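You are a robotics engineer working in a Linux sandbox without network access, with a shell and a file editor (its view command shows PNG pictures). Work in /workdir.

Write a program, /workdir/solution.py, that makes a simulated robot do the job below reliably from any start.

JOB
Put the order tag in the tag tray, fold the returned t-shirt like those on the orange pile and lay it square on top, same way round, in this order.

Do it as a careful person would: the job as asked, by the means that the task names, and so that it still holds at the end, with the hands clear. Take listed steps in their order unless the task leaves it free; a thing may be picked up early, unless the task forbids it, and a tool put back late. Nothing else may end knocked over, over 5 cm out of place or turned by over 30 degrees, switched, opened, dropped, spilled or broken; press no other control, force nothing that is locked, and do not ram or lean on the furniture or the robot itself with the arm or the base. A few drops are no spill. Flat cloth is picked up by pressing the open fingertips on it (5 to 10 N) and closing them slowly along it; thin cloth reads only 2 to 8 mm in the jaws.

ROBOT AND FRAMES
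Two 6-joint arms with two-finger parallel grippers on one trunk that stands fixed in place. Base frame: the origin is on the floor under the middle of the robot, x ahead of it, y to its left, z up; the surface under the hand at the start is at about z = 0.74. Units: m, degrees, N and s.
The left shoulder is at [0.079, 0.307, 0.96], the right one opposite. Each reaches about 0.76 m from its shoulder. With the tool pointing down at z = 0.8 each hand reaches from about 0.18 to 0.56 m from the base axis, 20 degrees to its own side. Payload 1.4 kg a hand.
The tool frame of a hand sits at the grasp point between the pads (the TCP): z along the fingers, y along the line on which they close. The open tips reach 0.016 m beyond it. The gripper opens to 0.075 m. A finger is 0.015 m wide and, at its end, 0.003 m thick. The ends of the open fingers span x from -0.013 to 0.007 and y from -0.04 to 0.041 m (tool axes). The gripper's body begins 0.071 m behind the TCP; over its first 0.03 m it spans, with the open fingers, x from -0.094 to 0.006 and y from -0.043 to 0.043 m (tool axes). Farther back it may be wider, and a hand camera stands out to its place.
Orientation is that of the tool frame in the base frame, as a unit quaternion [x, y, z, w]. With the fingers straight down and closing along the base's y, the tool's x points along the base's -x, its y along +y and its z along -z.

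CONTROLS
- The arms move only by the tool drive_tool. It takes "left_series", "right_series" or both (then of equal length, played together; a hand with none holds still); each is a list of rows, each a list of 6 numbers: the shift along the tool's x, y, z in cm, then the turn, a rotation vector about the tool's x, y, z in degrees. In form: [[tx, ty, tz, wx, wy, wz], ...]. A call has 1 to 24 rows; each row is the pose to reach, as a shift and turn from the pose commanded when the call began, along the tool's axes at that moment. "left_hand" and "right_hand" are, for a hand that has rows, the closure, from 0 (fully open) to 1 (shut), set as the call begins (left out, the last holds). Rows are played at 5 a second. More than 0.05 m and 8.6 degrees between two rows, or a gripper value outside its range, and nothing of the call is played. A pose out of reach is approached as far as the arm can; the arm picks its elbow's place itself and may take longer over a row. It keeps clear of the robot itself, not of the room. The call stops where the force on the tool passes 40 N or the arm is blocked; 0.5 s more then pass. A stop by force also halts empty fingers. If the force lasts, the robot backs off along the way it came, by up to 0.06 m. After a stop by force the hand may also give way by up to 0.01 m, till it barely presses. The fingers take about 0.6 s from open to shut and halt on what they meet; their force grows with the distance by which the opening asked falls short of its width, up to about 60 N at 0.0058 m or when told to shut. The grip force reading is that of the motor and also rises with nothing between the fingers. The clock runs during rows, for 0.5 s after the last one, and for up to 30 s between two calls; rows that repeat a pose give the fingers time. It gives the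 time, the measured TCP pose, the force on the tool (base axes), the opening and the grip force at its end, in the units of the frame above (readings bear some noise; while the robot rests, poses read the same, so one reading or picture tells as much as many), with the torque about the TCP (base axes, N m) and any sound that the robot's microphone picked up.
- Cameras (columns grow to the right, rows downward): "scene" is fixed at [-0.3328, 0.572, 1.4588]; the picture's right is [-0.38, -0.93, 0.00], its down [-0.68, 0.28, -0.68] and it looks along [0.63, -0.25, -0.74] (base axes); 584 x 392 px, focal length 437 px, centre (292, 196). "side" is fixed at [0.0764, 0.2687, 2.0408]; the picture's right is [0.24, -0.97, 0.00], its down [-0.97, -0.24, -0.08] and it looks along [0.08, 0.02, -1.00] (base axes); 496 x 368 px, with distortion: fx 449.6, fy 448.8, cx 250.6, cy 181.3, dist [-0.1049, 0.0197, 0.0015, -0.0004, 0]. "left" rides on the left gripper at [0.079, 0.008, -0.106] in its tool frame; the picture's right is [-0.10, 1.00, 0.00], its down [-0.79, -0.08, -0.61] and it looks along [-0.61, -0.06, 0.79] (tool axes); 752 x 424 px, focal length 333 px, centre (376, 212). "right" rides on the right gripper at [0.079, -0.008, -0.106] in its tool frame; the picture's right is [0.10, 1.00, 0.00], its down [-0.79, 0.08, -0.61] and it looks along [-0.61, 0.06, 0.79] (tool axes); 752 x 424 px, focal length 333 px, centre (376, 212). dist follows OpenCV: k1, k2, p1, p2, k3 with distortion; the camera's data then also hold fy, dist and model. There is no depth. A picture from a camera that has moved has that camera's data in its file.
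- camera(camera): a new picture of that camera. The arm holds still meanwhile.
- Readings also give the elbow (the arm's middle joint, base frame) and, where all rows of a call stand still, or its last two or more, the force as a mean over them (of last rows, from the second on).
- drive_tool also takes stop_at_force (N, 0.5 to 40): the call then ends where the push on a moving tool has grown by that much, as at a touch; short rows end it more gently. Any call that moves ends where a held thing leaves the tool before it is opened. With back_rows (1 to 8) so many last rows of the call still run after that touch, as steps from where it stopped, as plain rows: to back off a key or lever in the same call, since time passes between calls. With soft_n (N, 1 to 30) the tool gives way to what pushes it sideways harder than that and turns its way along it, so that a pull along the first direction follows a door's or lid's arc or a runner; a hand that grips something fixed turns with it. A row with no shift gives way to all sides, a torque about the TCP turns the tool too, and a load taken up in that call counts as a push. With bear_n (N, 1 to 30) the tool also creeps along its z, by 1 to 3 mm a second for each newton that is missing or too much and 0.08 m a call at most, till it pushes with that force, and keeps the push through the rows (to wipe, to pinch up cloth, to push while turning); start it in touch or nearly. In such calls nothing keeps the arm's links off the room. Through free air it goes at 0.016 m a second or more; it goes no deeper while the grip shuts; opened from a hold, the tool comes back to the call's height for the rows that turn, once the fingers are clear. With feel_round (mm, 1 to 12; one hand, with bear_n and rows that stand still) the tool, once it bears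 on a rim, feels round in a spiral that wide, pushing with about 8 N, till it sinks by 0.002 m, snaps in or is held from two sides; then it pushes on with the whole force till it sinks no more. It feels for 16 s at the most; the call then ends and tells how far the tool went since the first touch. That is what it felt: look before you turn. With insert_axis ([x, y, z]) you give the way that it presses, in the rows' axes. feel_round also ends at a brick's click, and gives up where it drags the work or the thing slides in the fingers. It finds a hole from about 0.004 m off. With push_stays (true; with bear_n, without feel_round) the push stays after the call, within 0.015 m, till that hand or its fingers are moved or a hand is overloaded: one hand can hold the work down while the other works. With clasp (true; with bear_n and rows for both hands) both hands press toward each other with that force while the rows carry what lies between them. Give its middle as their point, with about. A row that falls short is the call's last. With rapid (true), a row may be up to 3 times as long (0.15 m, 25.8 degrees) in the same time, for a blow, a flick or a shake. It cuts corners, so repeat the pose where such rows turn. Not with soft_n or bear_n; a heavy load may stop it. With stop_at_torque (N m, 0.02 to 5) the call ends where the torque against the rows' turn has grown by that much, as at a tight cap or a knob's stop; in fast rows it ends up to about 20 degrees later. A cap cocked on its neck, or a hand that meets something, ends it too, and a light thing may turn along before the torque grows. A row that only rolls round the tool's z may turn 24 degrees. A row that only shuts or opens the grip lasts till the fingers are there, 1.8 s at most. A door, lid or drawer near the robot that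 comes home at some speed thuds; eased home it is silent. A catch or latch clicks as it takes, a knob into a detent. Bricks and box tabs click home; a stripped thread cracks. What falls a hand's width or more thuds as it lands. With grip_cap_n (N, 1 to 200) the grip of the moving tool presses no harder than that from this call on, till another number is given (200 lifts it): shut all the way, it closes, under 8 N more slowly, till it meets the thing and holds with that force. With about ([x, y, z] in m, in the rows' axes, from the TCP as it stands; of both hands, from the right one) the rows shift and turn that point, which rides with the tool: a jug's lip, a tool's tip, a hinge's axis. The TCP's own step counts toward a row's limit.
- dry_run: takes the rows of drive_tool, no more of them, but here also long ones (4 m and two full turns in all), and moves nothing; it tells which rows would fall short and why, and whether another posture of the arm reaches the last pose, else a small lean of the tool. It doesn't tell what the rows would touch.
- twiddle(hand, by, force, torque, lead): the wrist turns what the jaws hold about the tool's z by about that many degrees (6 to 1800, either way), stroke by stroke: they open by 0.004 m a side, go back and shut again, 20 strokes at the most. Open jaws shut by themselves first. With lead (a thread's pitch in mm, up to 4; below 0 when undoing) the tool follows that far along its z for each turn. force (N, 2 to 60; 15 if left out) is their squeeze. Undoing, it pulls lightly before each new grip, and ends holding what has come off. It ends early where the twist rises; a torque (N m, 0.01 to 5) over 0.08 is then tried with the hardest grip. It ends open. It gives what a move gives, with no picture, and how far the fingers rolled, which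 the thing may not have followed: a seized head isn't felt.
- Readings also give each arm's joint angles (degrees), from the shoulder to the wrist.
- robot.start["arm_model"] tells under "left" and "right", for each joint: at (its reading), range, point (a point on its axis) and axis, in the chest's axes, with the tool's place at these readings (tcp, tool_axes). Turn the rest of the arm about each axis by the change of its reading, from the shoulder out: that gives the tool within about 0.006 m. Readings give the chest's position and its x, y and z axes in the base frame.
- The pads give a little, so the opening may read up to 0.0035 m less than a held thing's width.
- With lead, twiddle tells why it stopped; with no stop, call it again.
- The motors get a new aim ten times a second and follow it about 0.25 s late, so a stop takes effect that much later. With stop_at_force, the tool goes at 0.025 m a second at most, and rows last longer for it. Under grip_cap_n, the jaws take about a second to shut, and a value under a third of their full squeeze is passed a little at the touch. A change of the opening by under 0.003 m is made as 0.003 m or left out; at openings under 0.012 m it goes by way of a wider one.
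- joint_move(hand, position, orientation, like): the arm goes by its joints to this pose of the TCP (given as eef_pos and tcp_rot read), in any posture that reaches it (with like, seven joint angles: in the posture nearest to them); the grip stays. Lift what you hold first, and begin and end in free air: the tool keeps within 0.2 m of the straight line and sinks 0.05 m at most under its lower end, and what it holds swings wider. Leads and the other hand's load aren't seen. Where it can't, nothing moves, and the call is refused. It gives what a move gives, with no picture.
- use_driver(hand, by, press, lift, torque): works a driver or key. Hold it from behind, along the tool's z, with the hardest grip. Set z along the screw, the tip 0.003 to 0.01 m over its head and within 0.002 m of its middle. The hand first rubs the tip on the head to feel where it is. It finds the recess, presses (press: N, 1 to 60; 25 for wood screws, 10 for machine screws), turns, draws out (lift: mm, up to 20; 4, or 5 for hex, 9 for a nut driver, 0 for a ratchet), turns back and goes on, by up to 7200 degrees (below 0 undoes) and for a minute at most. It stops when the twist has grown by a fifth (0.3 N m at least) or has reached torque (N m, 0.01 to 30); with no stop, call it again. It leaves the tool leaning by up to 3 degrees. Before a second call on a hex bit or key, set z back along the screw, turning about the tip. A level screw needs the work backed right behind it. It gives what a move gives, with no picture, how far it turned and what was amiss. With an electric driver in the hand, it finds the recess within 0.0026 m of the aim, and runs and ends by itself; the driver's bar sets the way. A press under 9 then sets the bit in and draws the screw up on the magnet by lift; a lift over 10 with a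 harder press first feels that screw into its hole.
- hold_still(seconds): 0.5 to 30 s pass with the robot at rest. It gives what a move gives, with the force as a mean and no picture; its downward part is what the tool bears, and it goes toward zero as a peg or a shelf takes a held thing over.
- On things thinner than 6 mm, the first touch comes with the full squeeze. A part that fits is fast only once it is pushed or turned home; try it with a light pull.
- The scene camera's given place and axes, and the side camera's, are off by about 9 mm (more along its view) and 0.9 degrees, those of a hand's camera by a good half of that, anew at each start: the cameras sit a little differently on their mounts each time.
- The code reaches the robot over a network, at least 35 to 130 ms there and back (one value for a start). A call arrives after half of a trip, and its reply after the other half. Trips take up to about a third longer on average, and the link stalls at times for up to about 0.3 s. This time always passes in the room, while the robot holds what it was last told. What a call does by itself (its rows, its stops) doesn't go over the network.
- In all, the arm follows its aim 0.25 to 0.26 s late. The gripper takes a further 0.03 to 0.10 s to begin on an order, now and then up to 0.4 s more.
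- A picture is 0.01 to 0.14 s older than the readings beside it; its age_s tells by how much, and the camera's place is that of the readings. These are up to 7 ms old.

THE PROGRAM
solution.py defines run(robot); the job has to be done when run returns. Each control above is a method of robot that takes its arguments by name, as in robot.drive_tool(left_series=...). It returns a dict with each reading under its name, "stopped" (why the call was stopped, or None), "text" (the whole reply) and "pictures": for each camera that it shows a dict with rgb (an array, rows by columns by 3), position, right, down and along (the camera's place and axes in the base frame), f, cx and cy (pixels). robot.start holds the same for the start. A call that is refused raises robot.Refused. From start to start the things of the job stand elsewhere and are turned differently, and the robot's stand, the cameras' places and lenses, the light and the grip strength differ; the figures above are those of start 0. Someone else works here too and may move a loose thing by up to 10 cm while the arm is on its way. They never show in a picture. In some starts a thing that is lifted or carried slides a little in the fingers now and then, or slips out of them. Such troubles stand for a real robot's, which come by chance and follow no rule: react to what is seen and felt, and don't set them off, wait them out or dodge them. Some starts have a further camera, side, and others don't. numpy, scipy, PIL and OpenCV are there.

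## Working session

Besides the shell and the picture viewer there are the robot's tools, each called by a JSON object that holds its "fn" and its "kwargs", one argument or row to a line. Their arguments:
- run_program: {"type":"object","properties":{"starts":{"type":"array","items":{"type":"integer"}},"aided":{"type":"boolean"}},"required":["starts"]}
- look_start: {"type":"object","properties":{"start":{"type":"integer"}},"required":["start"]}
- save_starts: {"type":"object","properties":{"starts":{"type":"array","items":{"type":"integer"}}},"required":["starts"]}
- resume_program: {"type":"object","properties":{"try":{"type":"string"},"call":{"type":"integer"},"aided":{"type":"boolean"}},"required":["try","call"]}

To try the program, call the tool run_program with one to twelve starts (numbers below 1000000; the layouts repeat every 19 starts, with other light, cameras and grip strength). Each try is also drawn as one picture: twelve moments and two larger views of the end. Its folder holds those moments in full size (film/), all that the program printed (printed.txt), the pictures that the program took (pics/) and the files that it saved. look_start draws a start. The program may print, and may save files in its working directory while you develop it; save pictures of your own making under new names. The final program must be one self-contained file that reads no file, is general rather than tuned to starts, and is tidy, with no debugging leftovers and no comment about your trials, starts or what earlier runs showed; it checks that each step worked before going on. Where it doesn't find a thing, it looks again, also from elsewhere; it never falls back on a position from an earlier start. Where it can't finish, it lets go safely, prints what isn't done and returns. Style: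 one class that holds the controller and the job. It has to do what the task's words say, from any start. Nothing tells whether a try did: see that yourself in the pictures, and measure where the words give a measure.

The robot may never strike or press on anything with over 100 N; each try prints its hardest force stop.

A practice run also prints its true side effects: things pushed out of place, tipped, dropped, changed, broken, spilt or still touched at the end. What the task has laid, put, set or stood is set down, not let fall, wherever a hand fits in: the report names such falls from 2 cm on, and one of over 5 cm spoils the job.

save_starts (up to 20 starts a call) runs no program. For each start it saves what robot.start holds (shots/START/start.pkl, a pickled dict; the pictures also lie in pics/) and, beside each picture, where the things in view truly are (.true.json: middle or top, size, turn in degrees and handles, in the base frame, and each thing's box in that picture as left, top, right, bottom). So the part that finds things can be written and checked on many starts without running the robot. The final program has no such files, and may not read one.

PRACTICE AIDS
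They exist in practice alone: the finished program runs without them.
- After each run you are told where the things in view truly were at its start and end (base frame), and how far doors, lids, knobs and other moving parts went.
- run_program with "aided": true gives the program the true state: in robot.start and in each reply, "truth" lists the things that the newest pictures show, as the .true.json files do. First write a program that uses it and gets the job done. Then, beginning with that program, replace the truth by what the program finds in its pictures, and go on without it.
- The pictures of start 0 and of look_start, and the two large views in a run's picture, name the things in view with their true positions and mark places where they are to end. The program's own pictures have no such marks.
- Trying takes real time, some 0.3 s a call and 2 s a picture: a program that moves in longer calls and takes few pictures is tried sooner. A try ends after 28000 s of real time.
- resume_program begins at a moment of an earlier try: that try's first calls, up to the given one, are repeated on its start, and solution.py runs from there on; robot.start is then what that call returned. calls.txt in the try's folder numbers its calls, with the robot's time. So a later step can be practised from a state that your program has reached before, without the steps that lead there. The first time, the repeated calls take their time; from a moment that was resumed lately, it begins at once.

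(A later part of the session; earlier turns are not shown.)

```bash
cd /workdir && sed -n 300,545p src/d_cloth.py; cat src/e_fold.py
```

```text
        else:
            for hand in full:
                position, axes = self.aimed(hand)
                self.move({hand: [(self.point(position, min(position[2] - TABLE_Z, 0.025)), axes)]}, 0.1, stop_at_force=10)
        if any(self.holding.values()):
            self.let_go([hand for hand in HANDS if self.holding[hand]], opening=0.06)

    def pair(self, middle, facing, width, height):
        """Poses of both hands side by side, on a line across the direction that they face."""
        poses = {}
        for hand, side in zip(HANDS, (0.5, -0.5)):
            spot = np.asarray(middle) + side * width * self.direction(facing + 90)
            roll = np.clip(0.7 * self.wrap(facing - self.azimuth(hand, spot)), -50, 50)
            poses[hand] = self.stance(hand, self.point(spot, height), roll)
        return poses

    def move_pair(self, steps, **options):
        poses = [pose for pose in (self.pair(*step) for step in steps) if all(pose.values())]
        return bool(poses) and self.move({hand: [pose[hand] for pose in poses] for hand in HANDS}, **options)

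    # ----------------------------------------------------------------- spreading

    def hands_apart(self):
        return np.linalg.norm(self.actual('left')[0] - self.actual('right')[0])

    def hanging_place(self):
        """Where the hands hold the cloth up: ahead of the robot, well over the table."""
        spots = np.c_[np.full(41, 0.44), np.linspace(-0.2, 0.2, 41)]
        return spots[(np.minimum(self.room(spots), 0.16) - 0.1 * np.abs(spots[:, 1])).argmax()]

    def plan_lift(self, poses, centre):
        """Waypoints that raise two pinches and turn them square to the robot without the arms' meeting; or None."""
        left, right = (poses[hand][0][:2] for hand in HANDS)
        middle, facing = (left + right) / 2, self.wrap(self.bearing(left - right) - 90)
        width, high, best = max(0.22, np.linalg.norm(left - right) - 0.02), self.hanging_place(), (ARMS_GAP, None)
        for turns, heights in (((0.8, 0.45), (0.22, 0.38)), ((0.6, 0.25), (0.14, 0.3)), ((0.55, 0.1), (0.07, 0.15))):
            steps = [self.pair((middle + centre) / 2, turns[0] * facing, width, heights[0]),
                     self.pair((centre + high) / 2, turns[1] * facing, width, heights[1]),
                     self.pair(high, 0.0, width, HANG_HEIGHT)]
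            ways = {hand: [(position, axes), self.lean(hand, position + 0.04 * UP, axes),
                           *(step[hand] for step in steps if all(step.values()))] for hand, (position, axes) in poses.items()}
            gap = all(steps[-1].values()) and min(self.least_gap(ways), 0.04)
            if gap > best[0]:
                best = gap, {hand: way[1:] for hand, way in ways.items()}
        return best[1]

    def lift_and_stretch(self, ways):
        """Raise both pinches, part them till the cloth is taut and shake it; the taut width, or None if it slipped."""
        high, width = self.hanging_place(), np.linalg.norm(ways['left'][-1][0] - ways['right'][-1][0])
        if not self.move(ways):
            return None
        while width - self.hands_apart() < 0.015:
            width += 0.035
            if width > 0.6 or not self.move_pair([(high, 0.0, width, HANG_HEIGHT)]):
                return None
        width = self.hands_apart() - 0.012
        shaken = self.move_pair([(high, 0.0, width, HANG_HEIGHT - dip) for dip in (0, 0.09, 0, 0.09, 0, 0)], speed=0.6)
        return width if shaken and all(map(self.has_cloth, HANDS)) else None

    def best_lay(self, facings, rate):
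        """The best rating of a lay and its end (x, y, facing); rate gets a function from the lay's frame to the base's."""
        ends = self.grid((0.1, -0.5), (0.72, 0.5), 0.01).reshape(-1, 2)
        scores = np.array([rate(lambda ahead, across: ends + self.to_base((0, 0, facing), (ahead, across)), facing)
                           - 1e-4 * abs(facing) for facing in facings])
        facing, end = np.unravel_index(scores.argmax(), scores.shape)
        return scores.max(), np.array([*ends[end], facings[facing]])

    def plan_lay(self, width, depth, margin=0.02, hem=None):
        """Where the hands end that lay cloth ahead of them, or behind them, so that its far tips can be pinched next;
        or the hem's ends, if the hem hangs from a hand."""
        def rate(at, facing):
            room = np.minimum.reduce([self.room(at(ahead, across)) for ahead in np.linspace(0, depth, 5)
                                      for across in np.linspace(-1, 1, 7) * (0.02 + (width + ahead / depth * (0.33 - width)) / 2)])
            ends = {hand: at(0, side * width / 2) for hand, side in SIDES.items()}
            inside = np.minimum(*(-self.outside(self.table, end) - margin for end in ends.values()))
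            reach = np.minimum.reduce([part for hand, side in SIDES.items() for part in (
                self.reach_margin(hand, ends[hand]) + 0.02 * (depth < 0),
                HIGH_REACH - self.radius(hand, at(depth, side * width / 2)))])
            if hem is None:
                wanted = [(hand, depth - 0.02, side * 0.135) for hand, side in SIDES.items()]
            else:
                across = SIDES[hem] * (width / 2 - 0.01)
                wanted = [(hem, max(depth - 0.04, 0), across), (self.other(hem), min(depth + 0.04, 0), across)]
            onward = np.minimum(*(self.pinch_margin(hand, at(ahead, across)) for hand, ahead, across in wanted))
            return (np.minimum(room, 0.03) + np.minimum(inside, 0.0) + 4 * np.minimum(reach, 0.0)
                    + 0.5 * np.minimum(onward, 0.04) + 2 * np.minimum(onward, 0.0) + 5e-4 * SIDES.get(hem, 0) * facing)
        return self.best_lay(np.arange(-30.0, 31.0, 5.0), rate)[1]

    def plan_final_lay(self, things=('tray', 'pile')):
        """A rating of the best lay for folding, by the hem and with the collar towards the robot, and its end."""
        def rate(at, _):
            def least(measure, alongs, acrosses):
                return np.minimum.reduce([measure(at(-along, across)) for along in alongs for across in acrosses])

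            def inside(points):
                return -self.outside(self.table, points)

            def within(reach, along, across):
                return np.minimum(*(reach - self.radius(hand, at(-along, side * across)) for hand, side in SIDES.items()))

            def clear(points):
                return self.clearance(points, things)
            body = least(clear, np.linspace(-0.02, 0.38, 6), np.linspace(-0.157, 0.157, 5)) - 0.045
            sleeves = (0.23, 0.31), (-0.22, 0.22)
            lying = np.minimum(least(inside, (0, 0.38), (-0.09, 0.09)) - 0.015, least(inside, (0.32,), (0,)) - 0.07)
            near = least(lambda points: self.outside(MOUNTING_PLATE, points) - 0.05, (0.41,), (-0.075, 0.075))
            # The hands have to reach the hem's ends, the end of the half fold, and the pile before the fold.
            far = np.minimum(within(PINCH_REACH, 0.005, 0.146), within(0.667, -0.015, 0.06))
            needs = np.minimum(far + 0.025, 0) + np.minimum(within(0.545, 0.445, 0.08), 0) + np.minimum(near, 0)
            return (2 * needs + np.minimum(body, 0) + np.minimum(lying, 0) + 0.15 * np.minimum(far, 0.03)
                    + 0.3 * np.minimum(least(clear, *sleeves) - 0.02, 0) + 0.15 * np.minimum(least(inside, *sleeves) - 0.02, 0)
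                    + 0.1 * np.minimum(np.minimum(near, lying), 0.04))
        return self.best_lay(np.arange(-45.0, 46.0, 5.0), rate)

    @staticmethod
    def descent(run, length):
        """Distances from the end and heights by which a hand lays down cloth that hangs from it."""
        return [(run, length + 0.02), *np.linspace((run - 0.012, min(run, length) - 0.01), (0.025, 0.028), 6), (0.0, 0.02)]

    def lay_out(self, width, end, depth):
        """Lay the hanging cloth so that it ends ahead of the hands by a depth, or behind them if that is negative."""
        way, length = np.sign(depth) * self.direction(end[2]), abs(depth)
        run = max([run for run in np.arange(0.1, length + 0.02, 0.01)
                   if all(pose for height in (length + 0.02, HANG_HEIGHT - 0.04)
                          for pose in self.pair(end[:2] + (run + 0.01) * way, end[2], width, height).values())], default=0.1)
        if not self.move_pair([(end[:2] + run * way, end[2], width, HANG_HEIGHT - 0.04)], speed=0.15):
            return False
        self.call('hold_still', seconds=1.0)
        if not self.move_pair([(end[:2] + along * way, end[2], width, height) for along, height in self.descent(run, length)],
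                              speed=0.18):
            return False
        self.let_go(HANDS, {hand: [self.shifted(hand, self.aimed(hand), -0.025 * way)] for hand in HANDS})
        return True

    def holds(self, shirt, place, tried):
        """Ways to hold the t-shirt by two tips, most promising first: the tips, the kind of hold and how to lay it."""
        options = [(5 - 3 * min(np.linalg.norm(left['at'] - right['at']), 0.3) + left['cover'] + right['cover'],
                    (left, right), 'any') for left, right in itertools.permutations(self.tips(shirt), 2)]
        corners = self.corners(shirt, place) if shirt['area'] > HEAP_AREA else []
        face_up = self.sun_on(shirt) is not None
        for index, step in itertools.product(range(len(corners)), (1, -1)):
            left, right = corners[index], corners[(index + step) % 4]
            # Taken clockwise, the side that lies on top hangs towards the robot.
            kind = left['part'], right['part'], (step == -1) != face_up
            lays = max(LAYS_LEFT.get(kind, 2.6), 1.6 * face_up)
            again = 2 * (tried[-1:] == [(kind, face_up)]) + 0.15 * tried.count((kind, face_up))
            options.append((lays + again + left['doubt'] + right['doubt'], (left, right), kind))
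        ranked = []
        for cost, (left, right), kind in options:
            across = self.wrap(self.bearing(left['at'] - right['at']) - 90)
            if abs(across) < 115 and np.linalg.norm(left['at'] - right['at']) > 0.16:
                ranked.append((cost + 0.3 * (across / 90) ** 2 + 0.15 * self.chance.random(), (left, right), across, kind))
        return [option[1:] for option in sorted(ranked, key=lambda option: option[0])]

    def plan_grasp(self, shirt, place, tried):
        """The best hold that the hands can take: its kind, the poses for pinching and the way up; or None."""
        insets = (0.022, 0.034, 0.046) if self.sun_on(shirt) is None else (0.022, 0.034, 0.046, 0.06, 0.075)
        for tips, across, kind in self.holds(shirt, place, tried):
            choices = {}
            for hand, tip in zip(HANDS, tips):
                spots = (tip['at'] + inset * tip['inward'] for inset in insets)
                choices[hand] = next(filter(None, (self.pinch_choices(hand, spot, 0.5 * across) for spot in spots)), [])
            ways = self.best_ways({hand: [(cost, [pose]) for cost, pose in choice] for hand, choice in choices.items()})
            poses = ways and {hand: way[0] for hand, way in ways.items()}
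            lift = poses and self.plan_lift(poses, shirt['middle'])
            if lift:
                return kind, poses, lift
        return None

    def trail(self, hand, way):
        """Lead the hand that holds the cloth along a way, then lay the cloth in a line where both can take its ends."""
        middles = self.grid((0.15, -0.5), (0.65, 0.5), 0.02).reshape(-1, 2)
        best = (-np.inf, None)
        for angle in np.arange(20.0, 161.0, 10.0):
            half = 0.2 * self.direction(angle)
            room = np.minimum.reduce([self.room(middles + share * half) for share in np.linspace(-1, 1, 9)]) - 0.08
            reach = np.minimum(self.pinch_margin('left', middles + half), self.pinch_margin('right', middles - half))
            score = np.minimum(room, 0.05) + 2 * np.minimum(reach, 0.08) - 1e-4 * abs(angle - 90) - 0.05 * np.abs(middles[:, 1])
            if score.max() > best[0]:
                best = score.max(), (middles[score.argmax()] - half, middles[score.argmax()] + half)
        start, end = best[1] if hand == 'left' else best[1][::-1]
        way = [*way, (start, 0.52), *((end + share * (start - end), 0.025 + 0.45 * share ** 0.9) for share in np.linspace(1, 0, 7))]
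        self.move({hand: [pose for pose in (self.stance(hand, self.point(*step)) for step in way) if pose]})
        self.let_go([hand])

    def fetch(self, shirt):
        """Lift the t-shirt with one hand, by a tip if one can be had, and lay it before both."""
        tips = [tip['at'] + 0.022 * tip['inward'] for tip in self.tips(shirt)]
        for spot in [*self.chance.permutation(tips), *self.chance.permutation(shirt['points'])[:100]]:
            hand = self.nearer_hand(spot)
            choices = self.pinch_margin(hand, spot) > 0 and self.pinch_choices(hand, spot, self.azimuth(hand, spot))
            if choices:
                if self.pinch({hand: choices[0][1]}, shirt):
                    self.trail(hand, [(spot, 0.07), ((spot + shirt['middle']) / 2, 0.25), (shirt['middle'], 0.45)])
                return
        raise RuntimeError('the t-shirt is out of reach')

    def lies_flat(self, shirt, place, tolerance):
        """Whether the t-shirt lies face down with its collar towards the robot and its body spread out."""
        local = self.to_local(place, shirt['outline'])
        body = (local[:, 0] < 0.2) | (np.abs(local[:, 1]) < 0.1)
        pattern = self.grid((0, -0.24), (0.44, 0.24), 0.01)
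        on_table = np.mean(self.outside(self.table, self.to_base(place, pattern[self.beyond(SHIRT, pattern) < 0])) < 0)
        return (np.percentile(np.abs(self.beyond(SHIRT, local[body])), 90) < tolerance
                and shirt['area'] > (0.15 - 1.6 * tolerance) * on_table
                and abs(self.wrap(place[2])) > 120 and len(shirt['print']) * CELL ** 2 < 0.0008)

    def shake_out(self, shirt, place, tried):
        """Lift the t-shirt and lay it again, more open than it was; whether that was the lay for folding."""
        grasp = self.plan_grasp(shirt, place, tried)
        if grasp is None:
            self.fetch(shirt)
            return False
        kind, poses, lift = grasp
        tried.append((kind, self.sun_on(shirt) is not None))
        width = self.pinch(poses, shirt) and self.lift_and_stretch(lift)
        if not width:
            return False
        if kind == ('hem', 'hem', True) and width < 0.335:
            return self.lay_out(width, self.plan_final_lay()[1], -0.42)
        if kind != 'any' and kind[0] != kind[1] and 0.3 < width < 0.42:
            # Held by a side, it is laid face up, so that the hem's ends then come into the proper hands.
            depth = 0.34 if kind[2] else -0.34
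            self.lay_out(width, self.plan_lay(width, depth, hem=HANDS[kind.index('hem')]), depth)
        else:
            depth, margin = (0.33, 0.02) if shirt['area'] > HEAP_AREA else (0.25, 0.1)
            width = min(width, LAY_WIDTH)
            self.lay_out(width, self.plan_lay(width, depth, margin), depth)
        return False

    def spread(self, shirt):
        """Lay the t-shirt flat, face down, with its collar towards the robot; its chart and its place."""
        tried, place = [], self.recognise(shirt)
        for tolerance in np.linspace(0.009, 0.022, MOST_LAYS):
            final = self.shake_out(shirt, place, tried)
            if any(self.holding.values()):
                self.set_down()
            shirt = self.watch(self.hanging_place())
            place = self.recognise(shirt)
            if final and self.lies_flat(shirt, self.fit(shirt, SHIRT, place), tolerance):
                return shirt, self.fit(shirt, SHIRT, place)
        raise RuntimeError('the t-shirt is not spread out')

    # ------------------------------------------------------------------- folding

    def plan_fold(self, spots, goals, onward, rest, arch):
        """Waypoints that turn the cloth over, in an arch from spots to goals, and end with a stroke onward; or None."""
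        shares, lifts = np.array([0, 0.04, 0.2, 0.4, 0.6, 0.8, 1]), arch * np.array([0, 0.22, 0.66, 1, 1, 0.6, 0])
        for angle in (45, 20, 0):
            tips = {}
            for hand, spot in spots.items():
                run, low = goals[hand] - spot, rest + angle / 6000
                tips[hand] = [self.point(spot + share * run, lift * np.linalg.norm(run) + share * low)
                              for share, lift in zip(shares, lifts)]
                tips[hand].append(self.point(goals[hand] + 0.03 * self.direction(onward), low))
            turns = [self.turn(2, onward) @ self.turn(1, share * angle) @ self.turn(2, -onward) for share in (*shares, 1)]
            ways = self.plan_hold(tips, turns, onward + 90)
            if ways:
                return ways
        return None

    def fold_over(self, ways, shirt, opening):
        """Pinch the cloth, turn it over, and stroke its end flat on letting go; whether it stayed in the fingers."""
        shifts = self.pinch({hand: way[0] for hand, way in ways.items()}, shirt, opening, 1)
        if shifts:
            ways = {hand: [(position + np.r_[shifts[hand], 0], axes) for position, axes in way]
                    for hand, way in ways.items()}
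        held = shifts and self.move({hand: way[1:-1] for hand, way in ways.items()}, 0.15)
        self.let_go(ways, held and {hand: way[-1:] for hand, way in ways.items()}, 0.02)
        return bool(held)

    def mirrored(self, shirt, place, side, along, crease, inset):
        """The spot to pinch by a side's edge, at a distance from the hem, and where it goes to fold on a crease."""
        local = self.to_local(place, shirt['outline'])
        near = local[np.abs(local[:, 0] - along) < 0.006]
        edge, inward = self.edge_near(shirt, self.to_base(place, near[(side * near[:, 1]).argmax()]))
        along, across = self.to_local(place, edge) * [1, side]
        inset += np.clip(0.012 - self.room(edge, ()), 0, 0.014)
        return edge + inset * inward, self.to_base(place, (along, side * (2 * crease - across + inset + 0.003)))

    def flaps(self, shirt, place, side, inset):
        """The hem's end and the sleeve, as far as they stick out on a side: for each, the moves that would fold it in."""
        along, across = (self.to_local(place, shirt['points']) * [1, side]).T
        hem, found = np.percentile(along, 0.5), []
        if across[along < hem + 0.06].max() > FOLD_AT + 0.028:
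            found.append([self.mirrored(shirt, place, side, hem + up, FOLD_AT + 0.001, inset) for up in (0.025, 0.045, 0.07)])
        along, across = along[along > hem + 0.06], across[along > hem + 0.06]
        if across.max() > FOLD_AT + 0.028:
            widest = along[across > across.max() - 0.03].mean()
            # The sleeve's long flap pulls its crease inward.
            found.append([self.mirrored(shirt, place, side, max(widest - down, hem + 0.03), FOLD_AT + 0.011, inset)
                          for down in (0, 0.02, 0.04)])
        return found

    def fold_flaps(self, shirt, flaps, onward, together):
        """Fold in a side's flaps, both at once if that is asked for and the hands reach them; False if they reach none."""
        choices = [dict(zip(hands, (flaps[0][hem], flaps[1][sleeve])))
                   for hem, sleeve in ((0, 0), (1, 0), (0, 1), (1, 1), (2, 0), (1, 2)) for hands in (HANDS, HANDS[::-1])
                   if together and len(flaps) == 2]
        choices = [choice for choice in choices if all(self.radius(hand, move[0]) < 0.66 for hand, move in choice.items())]
        choices += [{hand: move} for flap in flaps for move in flap
                    for hand in sorted(HANDS, key=lambda hand: self.radius(hand, move[0]))]
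        for choice in choices:
            ways = self.plan_fold(*({hand: move[part] for hand, move in choice.items()} for part in (0, 1)),
                                  onward, 0.014, 0.42)
            if ways:
                self.fold_over(ways, shirt, 0.028)
                return True
        return False

    def fold_sides(self, shirt, place):
        """Fold in both sides till only a strip is left; its chart."""
        for side in (1, -1):
            for attempt in itertools.count():
                flaps = self.flaps(shirt, place, side, 0.012 + 0.002 * min(attempt, 3))
                if not flaps:
                    break
                if attempt == 6 or not self.fold_flaps(shirt, flaps, place[2] - 90 * side, attempt < 3):
                    raise RuntimeError('a side of the t-shirt is not folded in')
                shirt = self.watch(shirt['middle'])
            place = self.fit(shirt, ONE_SIDE_IN, place)
        return shirt

    def corner_spots(self, shirt, place, inset, margin):
        """For each hand, a spot near its corner at the folded t-shirt's near end, to which a place's x axis points."""
        local, spots = self.to_local(place, shirt['points']), {}
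        for hand, side in zip(HANDS, (-1, 1)):
            tail = local[local[:, 0] > np.percentile(local[:, 0], 99) - 0.06]
            across = side * (np.percentile(side * tail[:, 1], 97) - margin)
            along = local[np.abs(local[:, 1] - across) < 0.005, 0].max() - inset
            spots[hand] = self.to_base(place, (along, across))
        return spots

    def fold_half(self, shirt, place, least_inset):
        """Bring the shoulders over to the hem with both hands."""
        for inset in least_inset + np.array([0, 0.012, 0.024, 0.036]):
            spots = self.corner_spots(shirt, place, inset, 0.017)
            goals = {hand: self.to_base(place, self.to_local(place, spot) * [-1, 1.04] + [2 * HALF_FOLD_AT, 0])
                     for hand, spot in spots.items()}
            ways = self.plan_fold(spots, goals, place[2] + 180, 0.025, 0.3)
            if ways:
                self.fold_over(ways, shirt, 0.03)
                return
        raise RuntimeError('the shoulders of the t-shirt are out of reach')

    def fit_box(self, shirt, place, size):
        """The rectangle (x, y, turn, length, width) that agrees best with the folded t-shirt's outline."""
        outline = self.thinned(shirt['outline'], 250)
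        terms = [(np.arange(5), lambda box: 1000 * self.outside(box, outline), 0.05)]
        return self.adjust([*shirt['middle'], place[2], *size[:2]], np.array([0.02, 0.02, 8, 0.03, 0.03]), terms,
                           np.geomspace(40, 6, 10))

    def is_neat(self, shirt, packet):
        """Whether the folded t-shirt is a rectangle of the pile's size, with its print in the middle on top."""
        sun = self.sun_on(shirt)
        return (np.abs(packet[3:5] - PACKET[:2]).max() < 0.02 + self.leniency
                and np.percentile(self.outside(packet, shirt['outline']), 99) < 0.013 + self.leniency
                and sun is not None and abs(self.to_local(packet, sun)[1]) < 0.022 + self.leniency)

    def fold(self, shirt, place):
        """Fold the spread t-shirt; its chart, and its rectangle with the collar towards x."""
        shirt = self.fold_sides(shirt, place)
        for inset in (0.018, 0.02, 0.023, 0.026, 0.03):
            place = self.fit(shirt, STRIP, place)
            if np.percentile(np.abs(self.beyond(STRIP, self.to_local(place, shirt['outline']))), 80) > 0.02 + self.leniency:
                break
            self.fold_half(shirt, place, inset)
            shirt = self.watch(self.to_base(place, (0.08, 0)), 0.012)
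            packet = self.fit_box(shirt, (0, 0, self.wrap(place[2] + 180)), PACKET)
            if self.is_neat(shirt, packet):
                return shirt, packet
        raise RuntimeError('the t-shirt is not folded neatly')
```

```bash
cd /workdir && cat src/b_seeing.py
```

```text
    # -------------------------------------------------------------------- seeing

    @staticmethod
    def hues(rgb):
        """Per pixel, the logarithms of red and of blue against green, and green itself."""
        image = cv2.GaussianBlur(rgb.astype(np.float32), (0, 0), 1.0) + 4
        return np.log(image[..., 0] / image[..., 1]), np.log(image[..., 2] / image[..., 1]), image[..., 1]

    def cast_of(self, rgb):
        """A camera's colour cast, going by the robot's black parts in its picture."""
        red, blue, green = self.hues(rgb)
        dark = green < np.percentile(green, 15)
        return np.median(red[dark]), np.median(blue[dark])

    def classify(self, rgb, cast):
        """What each pixel shows, going by its hue against the table's, and its redness."""
        red, blue, green = self.hues(rgb)
        teal = (red - cast[0] < -0.13) & (np.abs(blue - cast[1]) < 0.13) & (green > 50)
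        table_red, table_blue, table_green = ([np.median(channel[teal]) for channel in (red, blue, green)]
                                              if teal.sum() > 500 else (cast[0] - 0.23, cast[1], 110))
        red, blue = red - table_red - 0.23, blue - table_blue - 0.02
        labels = np.full(red.shape, OTHER, np.uint8)
        labels[(red < -0.125) & (np.abs(blue) < 0.2) & (green > 30)] = TABLE
        labels[(blue > 0.15) & (red < 0)] = TRAY
        labels[(red > 0.09) & (blue < -0.1)] = CLOTH
        labels[(red > 0) & (red < 0.24) & (blue < -0.1) & (green > 1.08 * table_green)] = PRINT
        labels[(blue < -0.33) & (red > -0.15) & (red < 0.16) & (green > 0.85 * table_green)] = TAG
        # The floor has the print's colour too, but no cloth round it.
        count, patches = cv2.connectedComponents((labels == PRINT).astype(np.uint8))
        rings = ndimage.maximum_filter(patches, 7) * (patches == 0)
        framed = np.bincount(rings[labels == CLOTH], minlength=count) > 0.5 * np.bincount(rings.ravel(), minlength=count)
        labels[(patches > 0) & ~framed[patches]] = OTHER
        return labels, red

    def shoot(self, camera):
        """A new picture with what is needed to place its camera."""
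        picture = self.call('camera', camera=camera)['pictures'][camera]
        labels, red = self.classify(picture['rgb'], self.casts[camera])
        return {'camera': camera, 'labels': labels, 'red': red, 'rgb': picture['rgb'],
                'focal': np.array([picture['f'], picture.get('fy') or picture['f']]),
                'centre': np.array([picture['cx'], picture['cy']]), 'dist': picture.get('dist'),
                'position': np.array(picture['position']),
                'axes': np.array([picture['right'], picture['down'], picture['along']]),
                'tool': self.read_pose(camera) if camera in HANDS else None}

    def eye(self, view, errors=None):
        """The true position and axes of a picture's camera."""
        errors = self.errors[view['camera']] if errors is None else errors
        turn = Rotation.from_rotvec(errors[:3], degrees=True).as_matrix()
        if view['tool'] is None:
            return view['position'] + errors[3:6], view['axes'] @ turn.T
        read, read_axes = view['tool']
        position, axes = self.true_pose(view['camera'], view['tool'], errors)
        return (position + axes @ (read_axes.T @ (view['position'] - read) + errors[3:6]),
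                view['axes'] @ (axes @ turn @ read_axes.T).T)

    def pixels_of(self, view, points):
        """Where points appear in a picture; far outside it if they lie behind the camera."""
        position, axes = self.eye(view)
        local = (np.asarray(points) - position) @ axes.T
        flat = local[..., :2] / np.maximum(local[..., 2:], 1e-3)
        if view['dist'] is not None:
            k1, k2, p1, p2, k3 = view['dist']
            x, y = flat[..., 0], flat[..., 1]
            square = np.minimum(x * x + y * y, 1.5)
            gain = 1 + square * (k1 + square * (k2 + square * k3))
            flat = np.stack([x * gain + 2 * p1 * x * y + p2 * (square + 2 * x * x),
                             y * gain + p1 * (square + 2 * y * y) + 2 * p2 * x * y], -1)
        return np.clip(flat * view['focal'] + view['centre'], -5000, 5000)

    @staticmethod
    def rays_of(view, pixels):
        """Pixels as undistorted rays in the camera's axes."""
        flat = (np.asarray(pixels, float).reshape(-1, 2) - view['centre']) / view['focal']
        if view['dist'] is not None and len(flat):
            flat = cv2.undistortPoints(flat[:, None], np.eye(3), np.array(view['dist'], float))[:, 0]
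        return np.c_[flat, np.ones(len(flat))]

    def on_plane(self, view, rays, height):
        """Where rays meet the level plane at a height above the table."""
        position, axes = self.eye(view)
        rays = rays @ axes
        return position[:2] + rays[:, :2] * (TABLE_Z + height - position[2]) / np.minimum(rays[:, 2:], -0.02)

    def sample(self, view, image, grid, height, border=0):
        """An image of a view, read at a grid of places in a level plane."""
        pixels = self.pixels_of(view, np.dstack([grid, np.full(grid.shape[:2], TABLE_Z + height)])).astype(np.float32)
        mode = cv2.INTER_NEAREST if image.dtype == np.uint8 else cv2.INTER_LINEAR
        return cv2.remap(image, pixels, None, mode, borderValue=border)

    @staticmethod
    def grid(low, high, step):
        return np.dstack(np.meshgrid(np.arange(low[0], high[0], step), np.arange(low[1], high[1], step), indexing='ij'))

    @staticmethod
    def morph(mask, operation, size):
        kernel = cv2.getStructuringElement(cv2.MORPH_ELLIPSE, (size, size))
        return cv2.morphologyEx(mask.astype(np.uint8), operation, kernel) > 0

    @staticmethod
    def outlines(mask):
        contours = cv2.findContours(mask.astype(np.uint8), cv2.RETR_EXTERNAL, cv2.CHAIN_APPROX_NONE)[0]
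        return [contour[:, 0] for contour in contours]

    @staticmethod
    def thinned(points, count):
        return points[::max(1, int(np.ceil(len(points) / count)))]

    def solid(self, thing, place):
        """Points round the foot and the top of a thing that stands at a place."""
        (length, width, height), radius = self.sizes[thing], CORNER_RADIUS[thing]
        rim = self.direction(np.arange(15, 360, 30)).T
        rim = self.to_base(place, np.sign(rim) * (np.array([length, width]) / 2 - radius) + 1.035 * radius * rim)
        return np.vstack([np.c_[rim, np.full(len(rim), TABLE_Z + rise)] for rise in (0, height)])

    def blobs(self, view, thing):
        """Patches of a thing's colour on the table: their middles, areas and edges against the table."""
        labels = view['labels']
        mask = labels == COLOUR[thing]
        if thing == 'pile':
            mask |= (labels == PRINT) & self.morph(mask, cv2.MORPH_DILATE, 7)
        backdrop = (labels == TABLE) | ((labels == TRAY) & (thing == 'tag'))
        backdrop = self.morph(self.morph(backdrop, cv2.MORPH_OPEN, 3), cv2.MORPH_DILATE, 9)
        backdrop[:3], backdrop[-3:], backdrop[:, :3], backdrop[:, -3:] = False, False, False, False
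        found = []
        for outline in self.outlines(self.morph(mask, cv2.MORPH_CLOSE, 5)):
            edge = outline[backdrop[outline[:, 1], outline[:, 0]]]
            if len(edge) < max(15, 0.25 * len(outline)):
                continue
            plan = self.on_plane(view, self.rays_of(view, outline), self.sizes[thing][2] / 2)
            middle = (plan.min(axis=0) + plan.max(axis=0)) / 2
            area = cv2.contourArea(cv2.convexHull(plan.astype(np.float32))) / np.prod(self.sizes[thing][:2])
            if self.outside(self.table, middle) < 0.02 and 0.25 < area < 4:
                found.append({'middle': middle, 'whole': len(edge) / len(outline), 'plan': plan,
                              'rays': self.rays_of(view, self.thinned(edge, 50)),
                              'sun': self.sun_in(view, outline, self.sizes[thing][2]) if thing == 'pile' else None})
        return found

    def sun_in(self, view, outline, height):
        """The ray to the print's disc, if it shows whole within an outline."""
        for patch in self.outlines(self.morph(view['labels'] == PRINT, cv2.MORPH_OPEN, 3)):
            if len(patch) < 12 or cv2.pointPolygonTest(outline, patch.mean(axis=0), False) < 0:
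                continue
            rays = self.rays_of(view, patch)
            plan = self.on_plane(view, rays, height).astype(np.float32)
            area, radius = cv2.contourArea(plan), cv2.minEnclosingCircle(plan * 1000)[1] / 1000
            if 0.02 < radius < 0.034 and area > 0.66 * np.pi * radius ** 2:
                return rays.mean(axis=0)
        return None

    def read_print(self, views, guess, height):
        """The place and turn of the print on a folded shirt, both being roughly known; or None."""
        disc, found = self.grid((-0.07, -0.07), (0.07, 0.07), 0.0015), []
        ring = np.abs(np.linalg.norm(disc, axis=-1) - 0.051) < 0.019
        for view in views:
            rim = guess[:2] + 0.06 * self.direction(np.arange(0, 360, 30)).T
            outline = self.pixels_of(view, [self.point(spot, height) for spot in rim]).astype(np.float32)
            ray = self.sun_in(view, outline, height) if view['tool'] else None
            if ray is not None:
                sun = (*self.on_plane(view, ray[None], height)[0], guess[2])
                rays = disc[ring & (self.sample(view, view['labels'], self.to_base(sun, disc), height) == PRINT)]
                phase = np.exp(1j * SUN_RAYS * np.arctan2(rays[:, 1], rays[:, 0])).sum() / max(len(rays), 400)
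                if abs(phase) > 0.4:
                    found.append([*sun[:2], guess[2] + np.degrees(np.angle(-phase)) / SUN_RAYS])
        return np.median(found, axis=0) if found else None

    def shape_misfit(self, view, eye, thing, place, blob):
        """How many pixels a patch's edge, and the print in it, lie from where a thing at a place has them."""
        local = (self.solid(thing, place) - eye[0]) @ eye[1].T
        flat = local[:, :2] / np.maximum(local[:, 2:], 0.02)
        hull = flat[cv2.convexHull(flat.astype(np.float32), returnPoints=False)[:, 0]]
        normals = (np.roll(hull, -1, axis=0) - hull) @ [[0, -1], [1, 0]]
        normals /= np.linalg.norm(normals, axis=1, keepdims=True) + 1e-12
        misses = (blob['rays'][:, :2] @ normals.T - (hull * normals).sum(axis=1)).max(axis=1) * view['focal'][0] + 0.5
        if blob['sun'] is None:
            return misses
        sun = eye[1] @ (self.point(self.to_base(place, self.sun[:2]), self.sizes[thing][2]) - eye[0])
        return np.r_[misses, np.tile((blob['sun'][:2] - sun[:2] / max(sun[2], 0.02)) * view['focal'], 20)]

    def table_rim(self, view):
        """Rays along the borders of the table's colour that no thing of the job makes."""
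        labels = view['labels']
        keep = ~self.morph(self.morph((labels == TRAY) | (labels == TAG) | (view['red'] > 0.3), cv2.MORPH_OPEN, 3),
                           cv2.MORPH_DILATE, 15)
        keep[:4], keep[-4:], keep[:, :4], keep[:, -4:] = False, False, False, False
        rim = [outline for outline in self.outlines(self.morph(labels == TABLE, cv2.MORPH_OPEN, 5)) if len(outline) > 150]
        rim = np.vstack(rim + [np.zeros((0, 2), int)])
        rays = self.rays_of(view, rim[keep[rim[:, 1], rim[:, 0]]])
        return self.thinned(rays[np.abs(self.rim_misfit(view, self.eye(view), self.table, rays)) < 30], 150)

    def rim_misfit(self, view, eye, table, rays):
        """How many pixels the rays pass from the nearest edge of the table."""
        corners = self.to_base(table, np.array([[1, 1], [1, -1], [-1, -1], [-1, 1]]) * np.array(table[3:5]) / 2)
        corners = (np.c_[corners, np.full(4, TABLE_Z)] - eye[0]) @ eye[1].T
        lines = np.cross(corners, np.roll(corners, -1, axis=0))
        misses = rays @ (lines / np.linalg.norm(lines[:, :2], axis=1, keepdims=True)).T * view['focal'][0] + 0.5
        return misses[np.arange(len(rays)), np.abs(misses).argmin(axis=1)]

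    @staticmethod
    def adjust(start, spread, terms, scales):
        """Robust least squares. Terms are (indices, function of those values, weight); spread is the prior's."""
        values = np.array(start, float)
        for scale in scales:
            normal, slope = np.diag(spread ** -2.0), (values - start) / spread ** 2
            for indices, misfit, weight in terms:
                residual = misfit(values[indices])
                nudges = np.diag(1e-3 * spread[indices])
                jacobian = np.stack([(misfit(values[indices] + nudge) - residual) / nudge.sum() for nudge in nudges], 1)
                jacobian[np.abs(jacobian * spread[indices]).max(axis=1) > 1000] = 0
                weights = weight / (1 + (residual / scale) ** 2) ** 2
                normal[np.ix_(indices, indices)] += jacobian.T @ (weights[:, None] * jacobian)
                slope[indices] += jacobian.T @ (weights * residual)
            values -= np.linalg.solve(normal, slope)
        return values

    def find_table(self, views):
        """The rectangle that holds the most of the table's colour and the least else."""
        grid = self.grid((-0.6, -1.3), (1.4, 1.3), 0.01)
        seen = np.array([self.sample(view, view['labels'], grid, 0, 255) for view in views])
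        score = np.clip((seen == TABLE).sum(axis=0) - 0.6 * (seen == OTHER).sum(axis=0), -1, 1)
        points, score = grid[score != 0], score[score != 0]
        best = (0, None)
        for turn in np.arange(-45.0, 45.0):
            cells = np.round(self.to_local((0, 0, turn), points) * 100).astype(int) + 200
            limits = np.array([[0, 400], [0, 400]])
            for axis in (0, 1, 0, 1):
                within = (cells[:, 1 - axis] >= limits[1 - axis, 0]) & (cells[:, 1 - axis] <= limits[1 - axis, 1])
                gains = score[within] if limits.max() < 400 else np.maximum(score[within], 0) - 0.1
                total = np.cumsum(np.bincount(cells[within, axis], gains, 400))
                end = (total - np.minimum.accumulate(total)).argmax()
                limits[axis] = end - total[end::-1].argmin() + 1, end
            gain = total[end] - total[:end + 1].min()
            if gain > best[0]:
                best = gain, (*self.to_base((0, 0, turn), limits.mean(axis=1) / 100 - 2), turn,
                              *(np.diff(limits)[:, 0] + 1) / 100)
        if best[0] < 1000:
            raise RuntimeError('the table is not to be seen')
        self.table = np.array(best[1])

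    def wall(self):
        """A box for the wall at the table's right end, with a margin for the forearm."""
        turn = self.table[2] + 90 * (self.table[4] > self.table[3])
        left = self.direction(turn) * np.sign(self.direction(turn)[1])
        return (*(self.table[:2] - (max(self.table[3:]) / 2 + 0.47) * left), turn, 1.0, 4.0, 0.0, 3.0)

    def sightings(self, views, thing, near, within=0.09):
        """For each view that shows it, the patch of a thing that is near a place."""
        found = []
        for view in views:
            blobs = [blob for blob in self.blobs(view, thing) if np.linalg.norm(blob['middle'] - near[:2]) < within]
            if blobs:
                found.append((view, max(blobs, key=lambda blob: len(blob['plan']))))
        return found

    def locate(self, views, thing, tolerance=1.5):
        """Find a thing where its shape best explains the pictures; whether it was found."""
        middles = []
        for blob in sorted((blob for view in views for blob in self.blobs(view, thing)), key=lambda blob: -blob['whole']):
            if all(np.linalg.norm(blob['middle'] - middle) > 0.07 for middle in middles):
                middles.append(blob['middle'])
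        best = (0, None)
        for middle in middles[:4]:
            terms = [(np.arange(3), lambda place, view=view, eye=self.eye(view), blob=blob:
                      self.shape_misfit(view, eye, thing, place, blob), 1.0)
                     for view, blob in self.sightings(views, thing, middle)]
            for turn in range(0, 360 if thing == 'pile' else 180, 45):
                place = self.adjust([*middle, turn], np.array([0.05, 0.05, 60]), terms,
                                    np.geomspace(40, 2 * tolerance, 9))
                support = np.concatenate([1 / (1 + (misfit(place) / tolerance) ** 2) for _, misfit, _ in terms])
                if support.sum() > 15 and support.sum() * support.mean() > best[0]:
                    best = support.sum() * support.mean(), place
        if best[1] is not None:
            self.places[thing] = best[1]
        return best[1] is not None

    @staticmethod
    def doubts(camera):
        """Likely errors of a camera's turn and place; on a hand also of the joints, and of the base's place and tilt."""
        if camera in HANDS:
            return [0.5] * 3 + [0.005] * 3 + [2.0] * 6 + [0.01, 0.01, 0.003, 1.0, 1.0]
        return [0.9] * 3 + [0.01] * 3

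    def calibrate(self, views):
        """Fit the errors of the arms and cameras, the table and the things to all pictures at once."""
        names = [*self.errors, *self.places, 'table']
        blocks = [*map(np.zeros_like, self.errors.values()), *self.places.values(), self.table]
        spreads = [*map(self.doubts, self.errors), *[[0.04, 0.04, 20]] * len(self.places), [0.04, 0.04, 4, 0.06, 0.06]]
        index = dict(zip(names, np.split(np.arange(sum(map(len, blocks))), np.cumsum([len(b) for b in blocks]))))
        terms = []
        for view in views:
            rays = self.table_rim(view)
            if len(rays):
                terms.append((np.r_[index[view['camera']], index['table']], lambda values, view=view, rays=rays:
                              self.rim_misfit(view, self.eye(view, values[:-5]), values[-5:], rays), 0.03))
        for thing, place in self.places.items():
            for view, blob in self.sightings(views, thing, place):
                terms.append((np.r_[index[view['camera']], index[thing]],
                              lambda values, view=view, thing=thing, blob=blob: self.shape_misfit(
                                  view, self.eye(view, values[:-3]), thing, values[-3:], blob),
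                              0.03 if thing == 'pile' else 0.08))
        values = self.adjust(np.concatenate(blocks), np.concatenate(spreads), terms, np.geomspace(40, 2.5, 14))
        self.errors = {name: values[index[name]] for name in self.errors}
        self.places = {thing: values[index[thing]] for thing in self.places}
        self.table = values[index['table']]

    def lookout(self, hand, target, swing=0.0, distance=0.3, height=0.3, roll=0.0):
        """A pose from which a hand's camera sees a place on the table past the fingers."""
        limits = (-62, 115) if hand == 'left' else (-115, 62)
        azimuth, far = np.clip(self.azimuth(hand, target) + swing, *limits), self.radius(hand, target)
        for radius in np.arange(np.clip(far - distance, np.clip(far - 0.12, 0.17, 0.23), 0.4), 0.16, -0.03):
            tilt = self.bearing((height, far - radius)) - self.bearing((height, distance))
            pose = self.raised(hand, azimuth, radius, height, roll, max(tilt, 0))
            if pose:
                return pose
        return self.rest_pose(hand)

    def peek(self, hand, pose):
        self.travel(hand, pose, 0.18, opening=0.0)
        return self.shoot(hand)

    def survey(self):
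        """Look all round, find the table, the tray, the tag and the pile, and calibrate on them."""
        self.move({hand: [self.rest_pose(hand)] for hand in HANDS}, opening=0.0)
        views = [self.shoot(camera) for camera in (*self.fixed_cameras, *HANDS)]
        for hand, side in zip(HANDS, (1, -1)):
            views += [self.peek(hand, self.raised(hand, side * azimuth, 0.2, 0.3)) for azimuth in (70, 5, -45)]
            self.rest([hand])
        self.find_table(views)
        self.fixtures = [*ROBOT_PARTS, self.wall()]
        for thing in ('tray', 'tag'):
            self.locate(views, thing, 8)
        self.calibrate(views)
        self.locate(views, 'pile', 4)
        for hand in HANDS:
            targets = sorted([place[:2] for place in self.places.values()] + [np.array(self.table[:2])],
                             key=lambda target: self.azimuth(hand, target))
            for target, roll in zip(targets, itertools.cycle((35, -35))):
                if self.radius(hand, target) < 0.85:
                    views.append(self.peek(hand, self.lookout(hand, target, -roll / 2, 0.08, 0.19, roll)))
                    views.append(self.peek(hand, self.lookout(hand, target, roll / 4, 0.25, 0.36, -roll / 2)))
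            self.rest([hand])
        for tolerance in (5, 2):
            for thing in SIZES:
                self.locate(views, thing, tolerance)
            self.calibrate(views)
        self.fixtures = [*ROBOT_PARTS, self.wall()]
        return views
```

```bash
cd /workdir && cat src/c_tag.py; cat tmp/t77.py; cat tmp/t75.py; cat tmp/t5.py; cat tmp/t50.py
```

```text
    def nearer_hand(self, place):
        return min(HANDS, key=lambda hand: self.radius(hand, place[:2]))

    def look_for(self, thing):
        """Find a thing afresh, where it was last seen or else all round; the pictures that show it."""
        if thing in self.places:
            place = self.places[thing]
            hand = self.nearer_hand(place)
            views = [self.peek(hand, self.lookout(hand, place, swing, 0.14, 0.26, -2 * swing)) for swing in (-10, 10)]
            if self.locate(views, thing):
                return views
        views = []
        for hand, side in zip(HANDS, (1, -1)):
            views += [self.peek(hand, self.raised(hand, side * azimuth, radius, 0.3))
                      for azimuth, radius in ((-50, 0.2), (-20, 0.33), (10, 0.2), (40, 0.33), (80, 0.2))]
            self.rest([hand])
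        views += [self.shoot(camera) for camera in self.fixed_cameras]
        if not self.locate(views, thing):
            raise RuntimeError(f'the {thing} is not to be seen')
        return views

    # ------------------------------------------------------------------- the tag

    def grip_width(self, hand):
        return self.reading[hand + '_grip_width']

    def correct(self, hand, pose):
        """A pose shifted to make up for how far the hand now trails its command."""
        miss = self.aimed(hand)[0] - self.actual(hand)[0]
        return pose[0] + np.clip(miss, -0.008, 0.008), pose[1]

    def tag_grasp(self, hands):
        """The hand and pose that take the tag most squarely, across its width if possible."""
        tag, options = self.places['tag'], []
        for hand, quarter in itertools.product(hands, range(4)):
            heading = tag[2] + 90 * quarter
            pose = self.level_stance(hand, self.point(tag, 0.02), [heading])
            if pose is None:
                continue
            fingers = tag[:2] + np.outer([-0.042, 0.042], self.direction(heading + 90))
            cramped = max(0, 0.012 - min(self.outside(box, fingers).min() for box in self.obstacles()))
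            cost = (self.angle_between(pose[1], self.attitude(heading)) + 40 * (quarter % 2) + 5000 * cramped
                    + 0.1 * abs(self.wrap(heading - self.azimuth(hand, tag)))
                    + 500 * max(0, self.radius(hand, self.places['tray'][:2]) - 0.55))
            options.append((cost, hand, pose))
        if not options:
            raise RuntimeError('the tag is out of reach')
        return min(options, key=lambda option: option[0])[1:]

    def pick_tag(self):
        """The hand that now holds the tag, or None."""
        hand = self.tag_grasp(HANDS)[0]
        for _ in range(4):
            before = self.places['tag']
            position, axes = self.tag_grasp([hand])[1]
            self.travel(hand, self.lean(hand, position + 0.06 * UP, axes), 0.1, FULL_OPENING, 0.235)
            if not self.locate([self.shoot(hand)], 'tag'):
                return None
            after = self.places['tag']
            if np.linalg.norm(after[:2] - before[:2]) < 0.012 and abs(self.wrap(after[2] - before[2], 180)) < 8:
                break
        position = self.point(self.places['tag'], 0.02)
        self.move({hand: [(position + 0.035 * UP, axes)]}, 0.1)
        if self.move({hand: [self.correct(hand, (position, axes))]}, 0.08):
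            self.set_jaws([hand], 0.0, grip_cap_n=25)
        self.holding[hand] = 0.03 < self.grip_width(hand) < 0.068
        if self.holding[hand]:
            return hand
        self.set_jaws([hand], FULL_OPENING)
        return None

    def tray_stance(self, hand, grasp):
        """A pose that sets the tag down in the tray, leaning as nearly as possible as in the grasp."""
        tray, options = self.places['tray'], []
        inward = -self.direction(self.azimuth(hand, tray))
        for shift, turn in itertools.product((0.0, 0.018), range(-90, 91, 15)):
            axes = self.turn(2, self.azimuth(hand, tray) + turn - self.bearing(grasp[:, 1]) + 90) @ grasp
            pose = self.lean(hand, self.point(tray[:2] + shift * inward, 0.026), axes)
            if pose is not None:
                lean = self.angle_between(axes, pose[1])
                options.append((lean + 100 * shift + 0.02 * abs(turn),
                                (pose[0] + 0.02 * np.sin(np.radians(lean)) * UP, pose[1])))
        if not options:
            raise RuntimeError('the tray is out of reach')
        return min(options, key=lambda option: option[0])[1]

    def carry_tag(self, hand):
        grasp, width = self.aimed(hand)[1], self.grip_width(hand)
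        for _ in range(4):
            before = self.places['tray']
            position, axes = self.tray_stance(hand, grasp)
            above = self.lean(hand, self.point(position, 0.075), axes)
            if not self.move({hand: self.way_over(hand, above, 0.075)}, 0.15) or self.grip_width(hand) < 0.02:
                break
            if not self.locate([self.shoot(camera) for camera in (hand, *self.fixed_cameras)], 'tray'):
                self.places['tray'] = before
            if np.linalg.norm(self.places['tray'][:2] - before[:2]) < 0.015:
                self.move({hand: [self.correct(hand, (position, axes))]}, 0.08)
                break
        self.holding[hand] = False
        self.set_jaws([hand], min(FULL_OPENING, width + 0.014))
        position, axes = self.aimed(hand)
        self.move({hand: [self.lean(hand, self.point(position, 0.1), axes)]}, 0.15)

    def put_tag_in_tray(self):
        for _ in range(6):
            self.look_for('tray')
            self.look_for('tag')
            if self.outside(self.box_of('tray'), self.places['tag']) < -0.02:
                return
            hand = self.pick_tag()
            if hand:
                self.carry_tag(hand)
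                self.places['tag'] = self.places['tray']
        raise RuntimeError('the tag is not in the tray')
import sys; sys.path.insert(0,'/workdir/tmp')
from t5 import *
b.errors={k:np.zeros(17) for k in b.errors}
for n in (0,7):
    setup(n); end=b.plan_final_lay([])[1]; b.places['tray']=b.parking_place('tray',end); goal=b.parking_place('pile',end); print(n,end,b.places,goal)
    boxes=[b.box_of('tray'),(*M.MOUNTING_PLATE[:3],*np.subtract(M.MOUNTING_PLATE[3:5],.04))]
    p0=b.places['pile'].copy()-np.r_[.007*b.direction(b.places['pile'][2]),0]
    for dy in np.arange(0,.16,.02):
        b.places['pile']=p0+[0,dy,0]; d=b.plan_drag(goal,boxes,.06)
        print(b.places['pile'],round(b.radius('left',b.places['pile']),3),d and (d[0],d[1][0][0],d[1][-1][0],[round(np.degrees(np.arccos(-p[1][2,2]))) for p in d[1]]))
import sys,time; sys.path.insert(0,'/workdir/dev')
from rep import *
from scipy.spatial.transform import Rotation as Ro
D=pickle.load(open('/workdir/tmp/surveys.pkl','rb'))
for d in sys.argv[1:]:
    L=Log('/workdir/runs/'+d); b=L.b; b.errors,b.places,b.table=pickle.load(open(f'/workdir/tmp/recal_{d}.pkl','rb'))
    def z(h,p,a): p,a=b.true_pose(h,(p,a),b.errors[h]); return 1000*((p+M.FINGER_END@a.T)[:,2].min()-.74)
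    zr=lambda h,r:z(h,np.array(r[h+'_eef_pos']),Ro.from_quat(r[h+'_tcp_rot']).as_matrix())
    Z={h:np.median([z(h,p,a) for g,p,a,f in D[d]['contacts'] if g==h]) for h in M.HANDS}; print(d,Z)
    def piles(n):
        for k in range(n,n+9):
            T=sorted([t for t in L.by.get(k,[0]*3+[{}])[3].get('truth') or [] if t['name'].startswith('folded')],key=lambda t:-t['centre'][2])
            if len(T)==3 and L.by[k][1]=='camera': return [int(1000*np.linalg.norm(np.subtract(T[i]['centre'][:2],T[i+1]['centre'][:2]))) for i in(0,1)]
    out=[]
    for n,e in L.by.items():
        if e[1]!='drive_tool' or 'bear_n' in e[2] or n-1 not in L.by or L.by[n-1][1]!='drive_tool': continue
        hs=[h for h in M.HANDS if h+'_series' in e[2]]
        if len(hs)!=1: continue
        h=hs[0]; r=e[3]; p=L.by[n-1][3]
        if r[h+'_grip_width']<0.0008 and zr(h,p)<20 and zr(h,r)<20 and (np.linalg.norm(np.subtract(r[h+'_eef_pos'],p[h+'_eef_pos'])[:2])>.02 or r['stopped']):
            out.append(f"{h[0]} r{b.radius(h,r[h+'_eef_pos']):.2f} z{zr(h,p)-Z[h]:.0f}>{zr(h,r)-Z[h]:.0f}{' STOP' if r['stopped'] else ''} {piles(n)}")
    print('   '+'; '.join(out[:26]))
import sys,time; sys.path.insert(0,'/workdir/dev')
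from rep import *
LY=pickle.load(open('/workdir/tmp/layouts.pkl','rb'))
PILE={0:(0.654,0.029,21),1:(0.177,-0.623,-12),2:(0.542,-0.374,22),3:(0.542,-0.622,-25),4:(0.552,-0.478,-18),5:(0.497,-0.552,-16),6:(0.092,-0.699,-58),7:(0.661,0.065,77),8:(0.457,-0.297,-30),9:(0.526,-0.443,24),10:(0.549,-0.314,27),11:(0.512,-0.617,-28),12:(0.559,-0.476,-29),13:(0.595,-0.529,0),14:(0.431,-0.463,24),15:(0.409,-0.625,-25),16:(0.461,-0.491,21),17:(0.509,-0.346,-21),18:(0.58,-0.548,26)}
b=Log('/workdir/runs/022_start14',-1).b
def setup(n):
    l=LY[n]; lo,hi=np.array(l['lo']),np.array(l['hi']); yaw=l['yaw']
    hi[0]=lo[0]+0.69; lo[1]=hi[1]-1.305
    b.table=np.r_[b.to_base((0,0,yaw),(lo+hi)/2),yaw,hi-lo]; t=l['tr']['tag tray']
    b.places={'tray':np.r_[t['centre'][:2],t['yaw']],'pile':np.array(PILE[n],float)}
    b.fixtures=[*M.ROBOT_PARTS,b.wall()]
    return l
import sys; sys.path.insert(0,'/workdir/tmp')
from t25 import *
def heap(n):
    return np.array(LY[n]['tr']['returned t-shirt']['centre'][:2])+0.105*b.direction(np.arange(0,360,10)).T
T=[]; rng=np.random.default_rng(1)
for n in map(int,sys.argv[2:]):
    t=time.time(); setup(n); b.sizes=dict(M.SIZES); im,px,box=draw(n); home=b.places['pile'].copy(); log=[]; col=[(0,0,255)]
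    def plan(g):
        r=M.ShirtFolder.plan_slide(b,g)
        if r: b.last=g.copy()
        return r
    def drag(h,way):
        log.append('D%s%d/%d'%(h[0],100*np.linalg.norm((b.last-b.places['pile'])[:2]),max(map(tl,way)))); cv2.line(im,px(b.places['pile'][:2]),px(b.last[:2]),col[0],2); b.places['pile']=b.last+rng.normal(size=3)*[.008,.008,5]; box((*b.last,.229,.189),col[0])
    def push(move):
        place=b.places['pile']; contact,normal=b.to_base(place,move[:2]),place[2]+move[2]
        stroke,back=b.to_base((0,0,place[2]),move[3:5]),-0.03*b.direction(normal)
        for hand in sorted(M.HANDS,key=lambda h:-b.push_margin(h,place,move)):
            poses=b.push_poses([contact+back,contact,contact+1.1*stroke],normal,lambda p,q,r:b.reaches(hand,*p) and b.reaches(hand,*q) and b.reaches(hand,*r,['tray']))
            if poses and b.lean(hand,poses[0][0]+0.09*M.UP,poses[0][1]):
                k=np.sqrt(np.linalg.norm(stroke)/.05)
                b.places['pile']=b.pushed(place,move)+k*rng.normal(size=3)*[.006,.006,4]; log.append(hand[0]+str(round(100*np.linalg.norm(stroke)))); cv2.circle(im,px(b.places['pile'][:2]),2,col[0],-1); return True
        log.append('x'); return False
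    def outlook(*a):
        t=time.time(); o=M.ShirtFolder.push_outlook(b,*a); log.append('[%.3f %ds]'%(o(b.places['pile'][None])[0],time.time()-t)); return o
    b.plan_slide=plan; b.drag_pile=drag; b.track_pile=lambda *a:None; b.push_pile=push; b.push_outlook=outlook
    r=b.plan_final_lay([]); q=b.plan_final_lay(['pile']); cr=r[0]>q[0]+.02
    b.places['tray']=b.parking_place('tray',r[1] if cr else q[1]); box(b.box_of('tray'),(255,0,0))
    if cr:
        H=heap(n); cv2.polylines(im,[px(H)],True,(0,120,255),1); col[0]=(255,0,255)
        log.append('park %s |'%b.slide_pile(b.parking_place('pile',r[1]),[(*(H.max(0)+H.min(0))/2,0.,*np.ptp(H,axis=0)*.5)])); col[0]=(0,0,255)
    end=b.plan_final_lay()[1]; p=np.r_[b.to_base(end,(0.025,0)),end[2]+180]
    pk=np.r_[b.to_base(p,(0.1,0)),end[2],.215,.186]; box(pk,(0,180,0)); ps=synth(b.to_base(pk,np.array([(1,1),(1,-1),(-1,-1),(-1,1)])*[.1075,.093]))
    g=b.place_in(pk,(-.257,0,0)); ok=b.slide_pile(g,[pk]); box((*b.places['pile'],.229,.189),(0,0,120)); log.append('front %s %.3f'%(ok,b.miss(b.places['pile'],g))); w=b.plan_carry(ps,pk); log.append('carry %s |'%(w and [tl(x[-1]) for x in w.values()]))
    b.sizes['pile']=(.212,.182,.08); col[0]=(0,150,0); ok=b.slide_pile(home); log.append('home %s %.3f'%(ok,b.miss(b.places['pile'],home)))
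    print(n,' '.join(log),round(time.time()-t),flush=True); T.append(im)
save(T,5,0.8,sys.argv[1])
```

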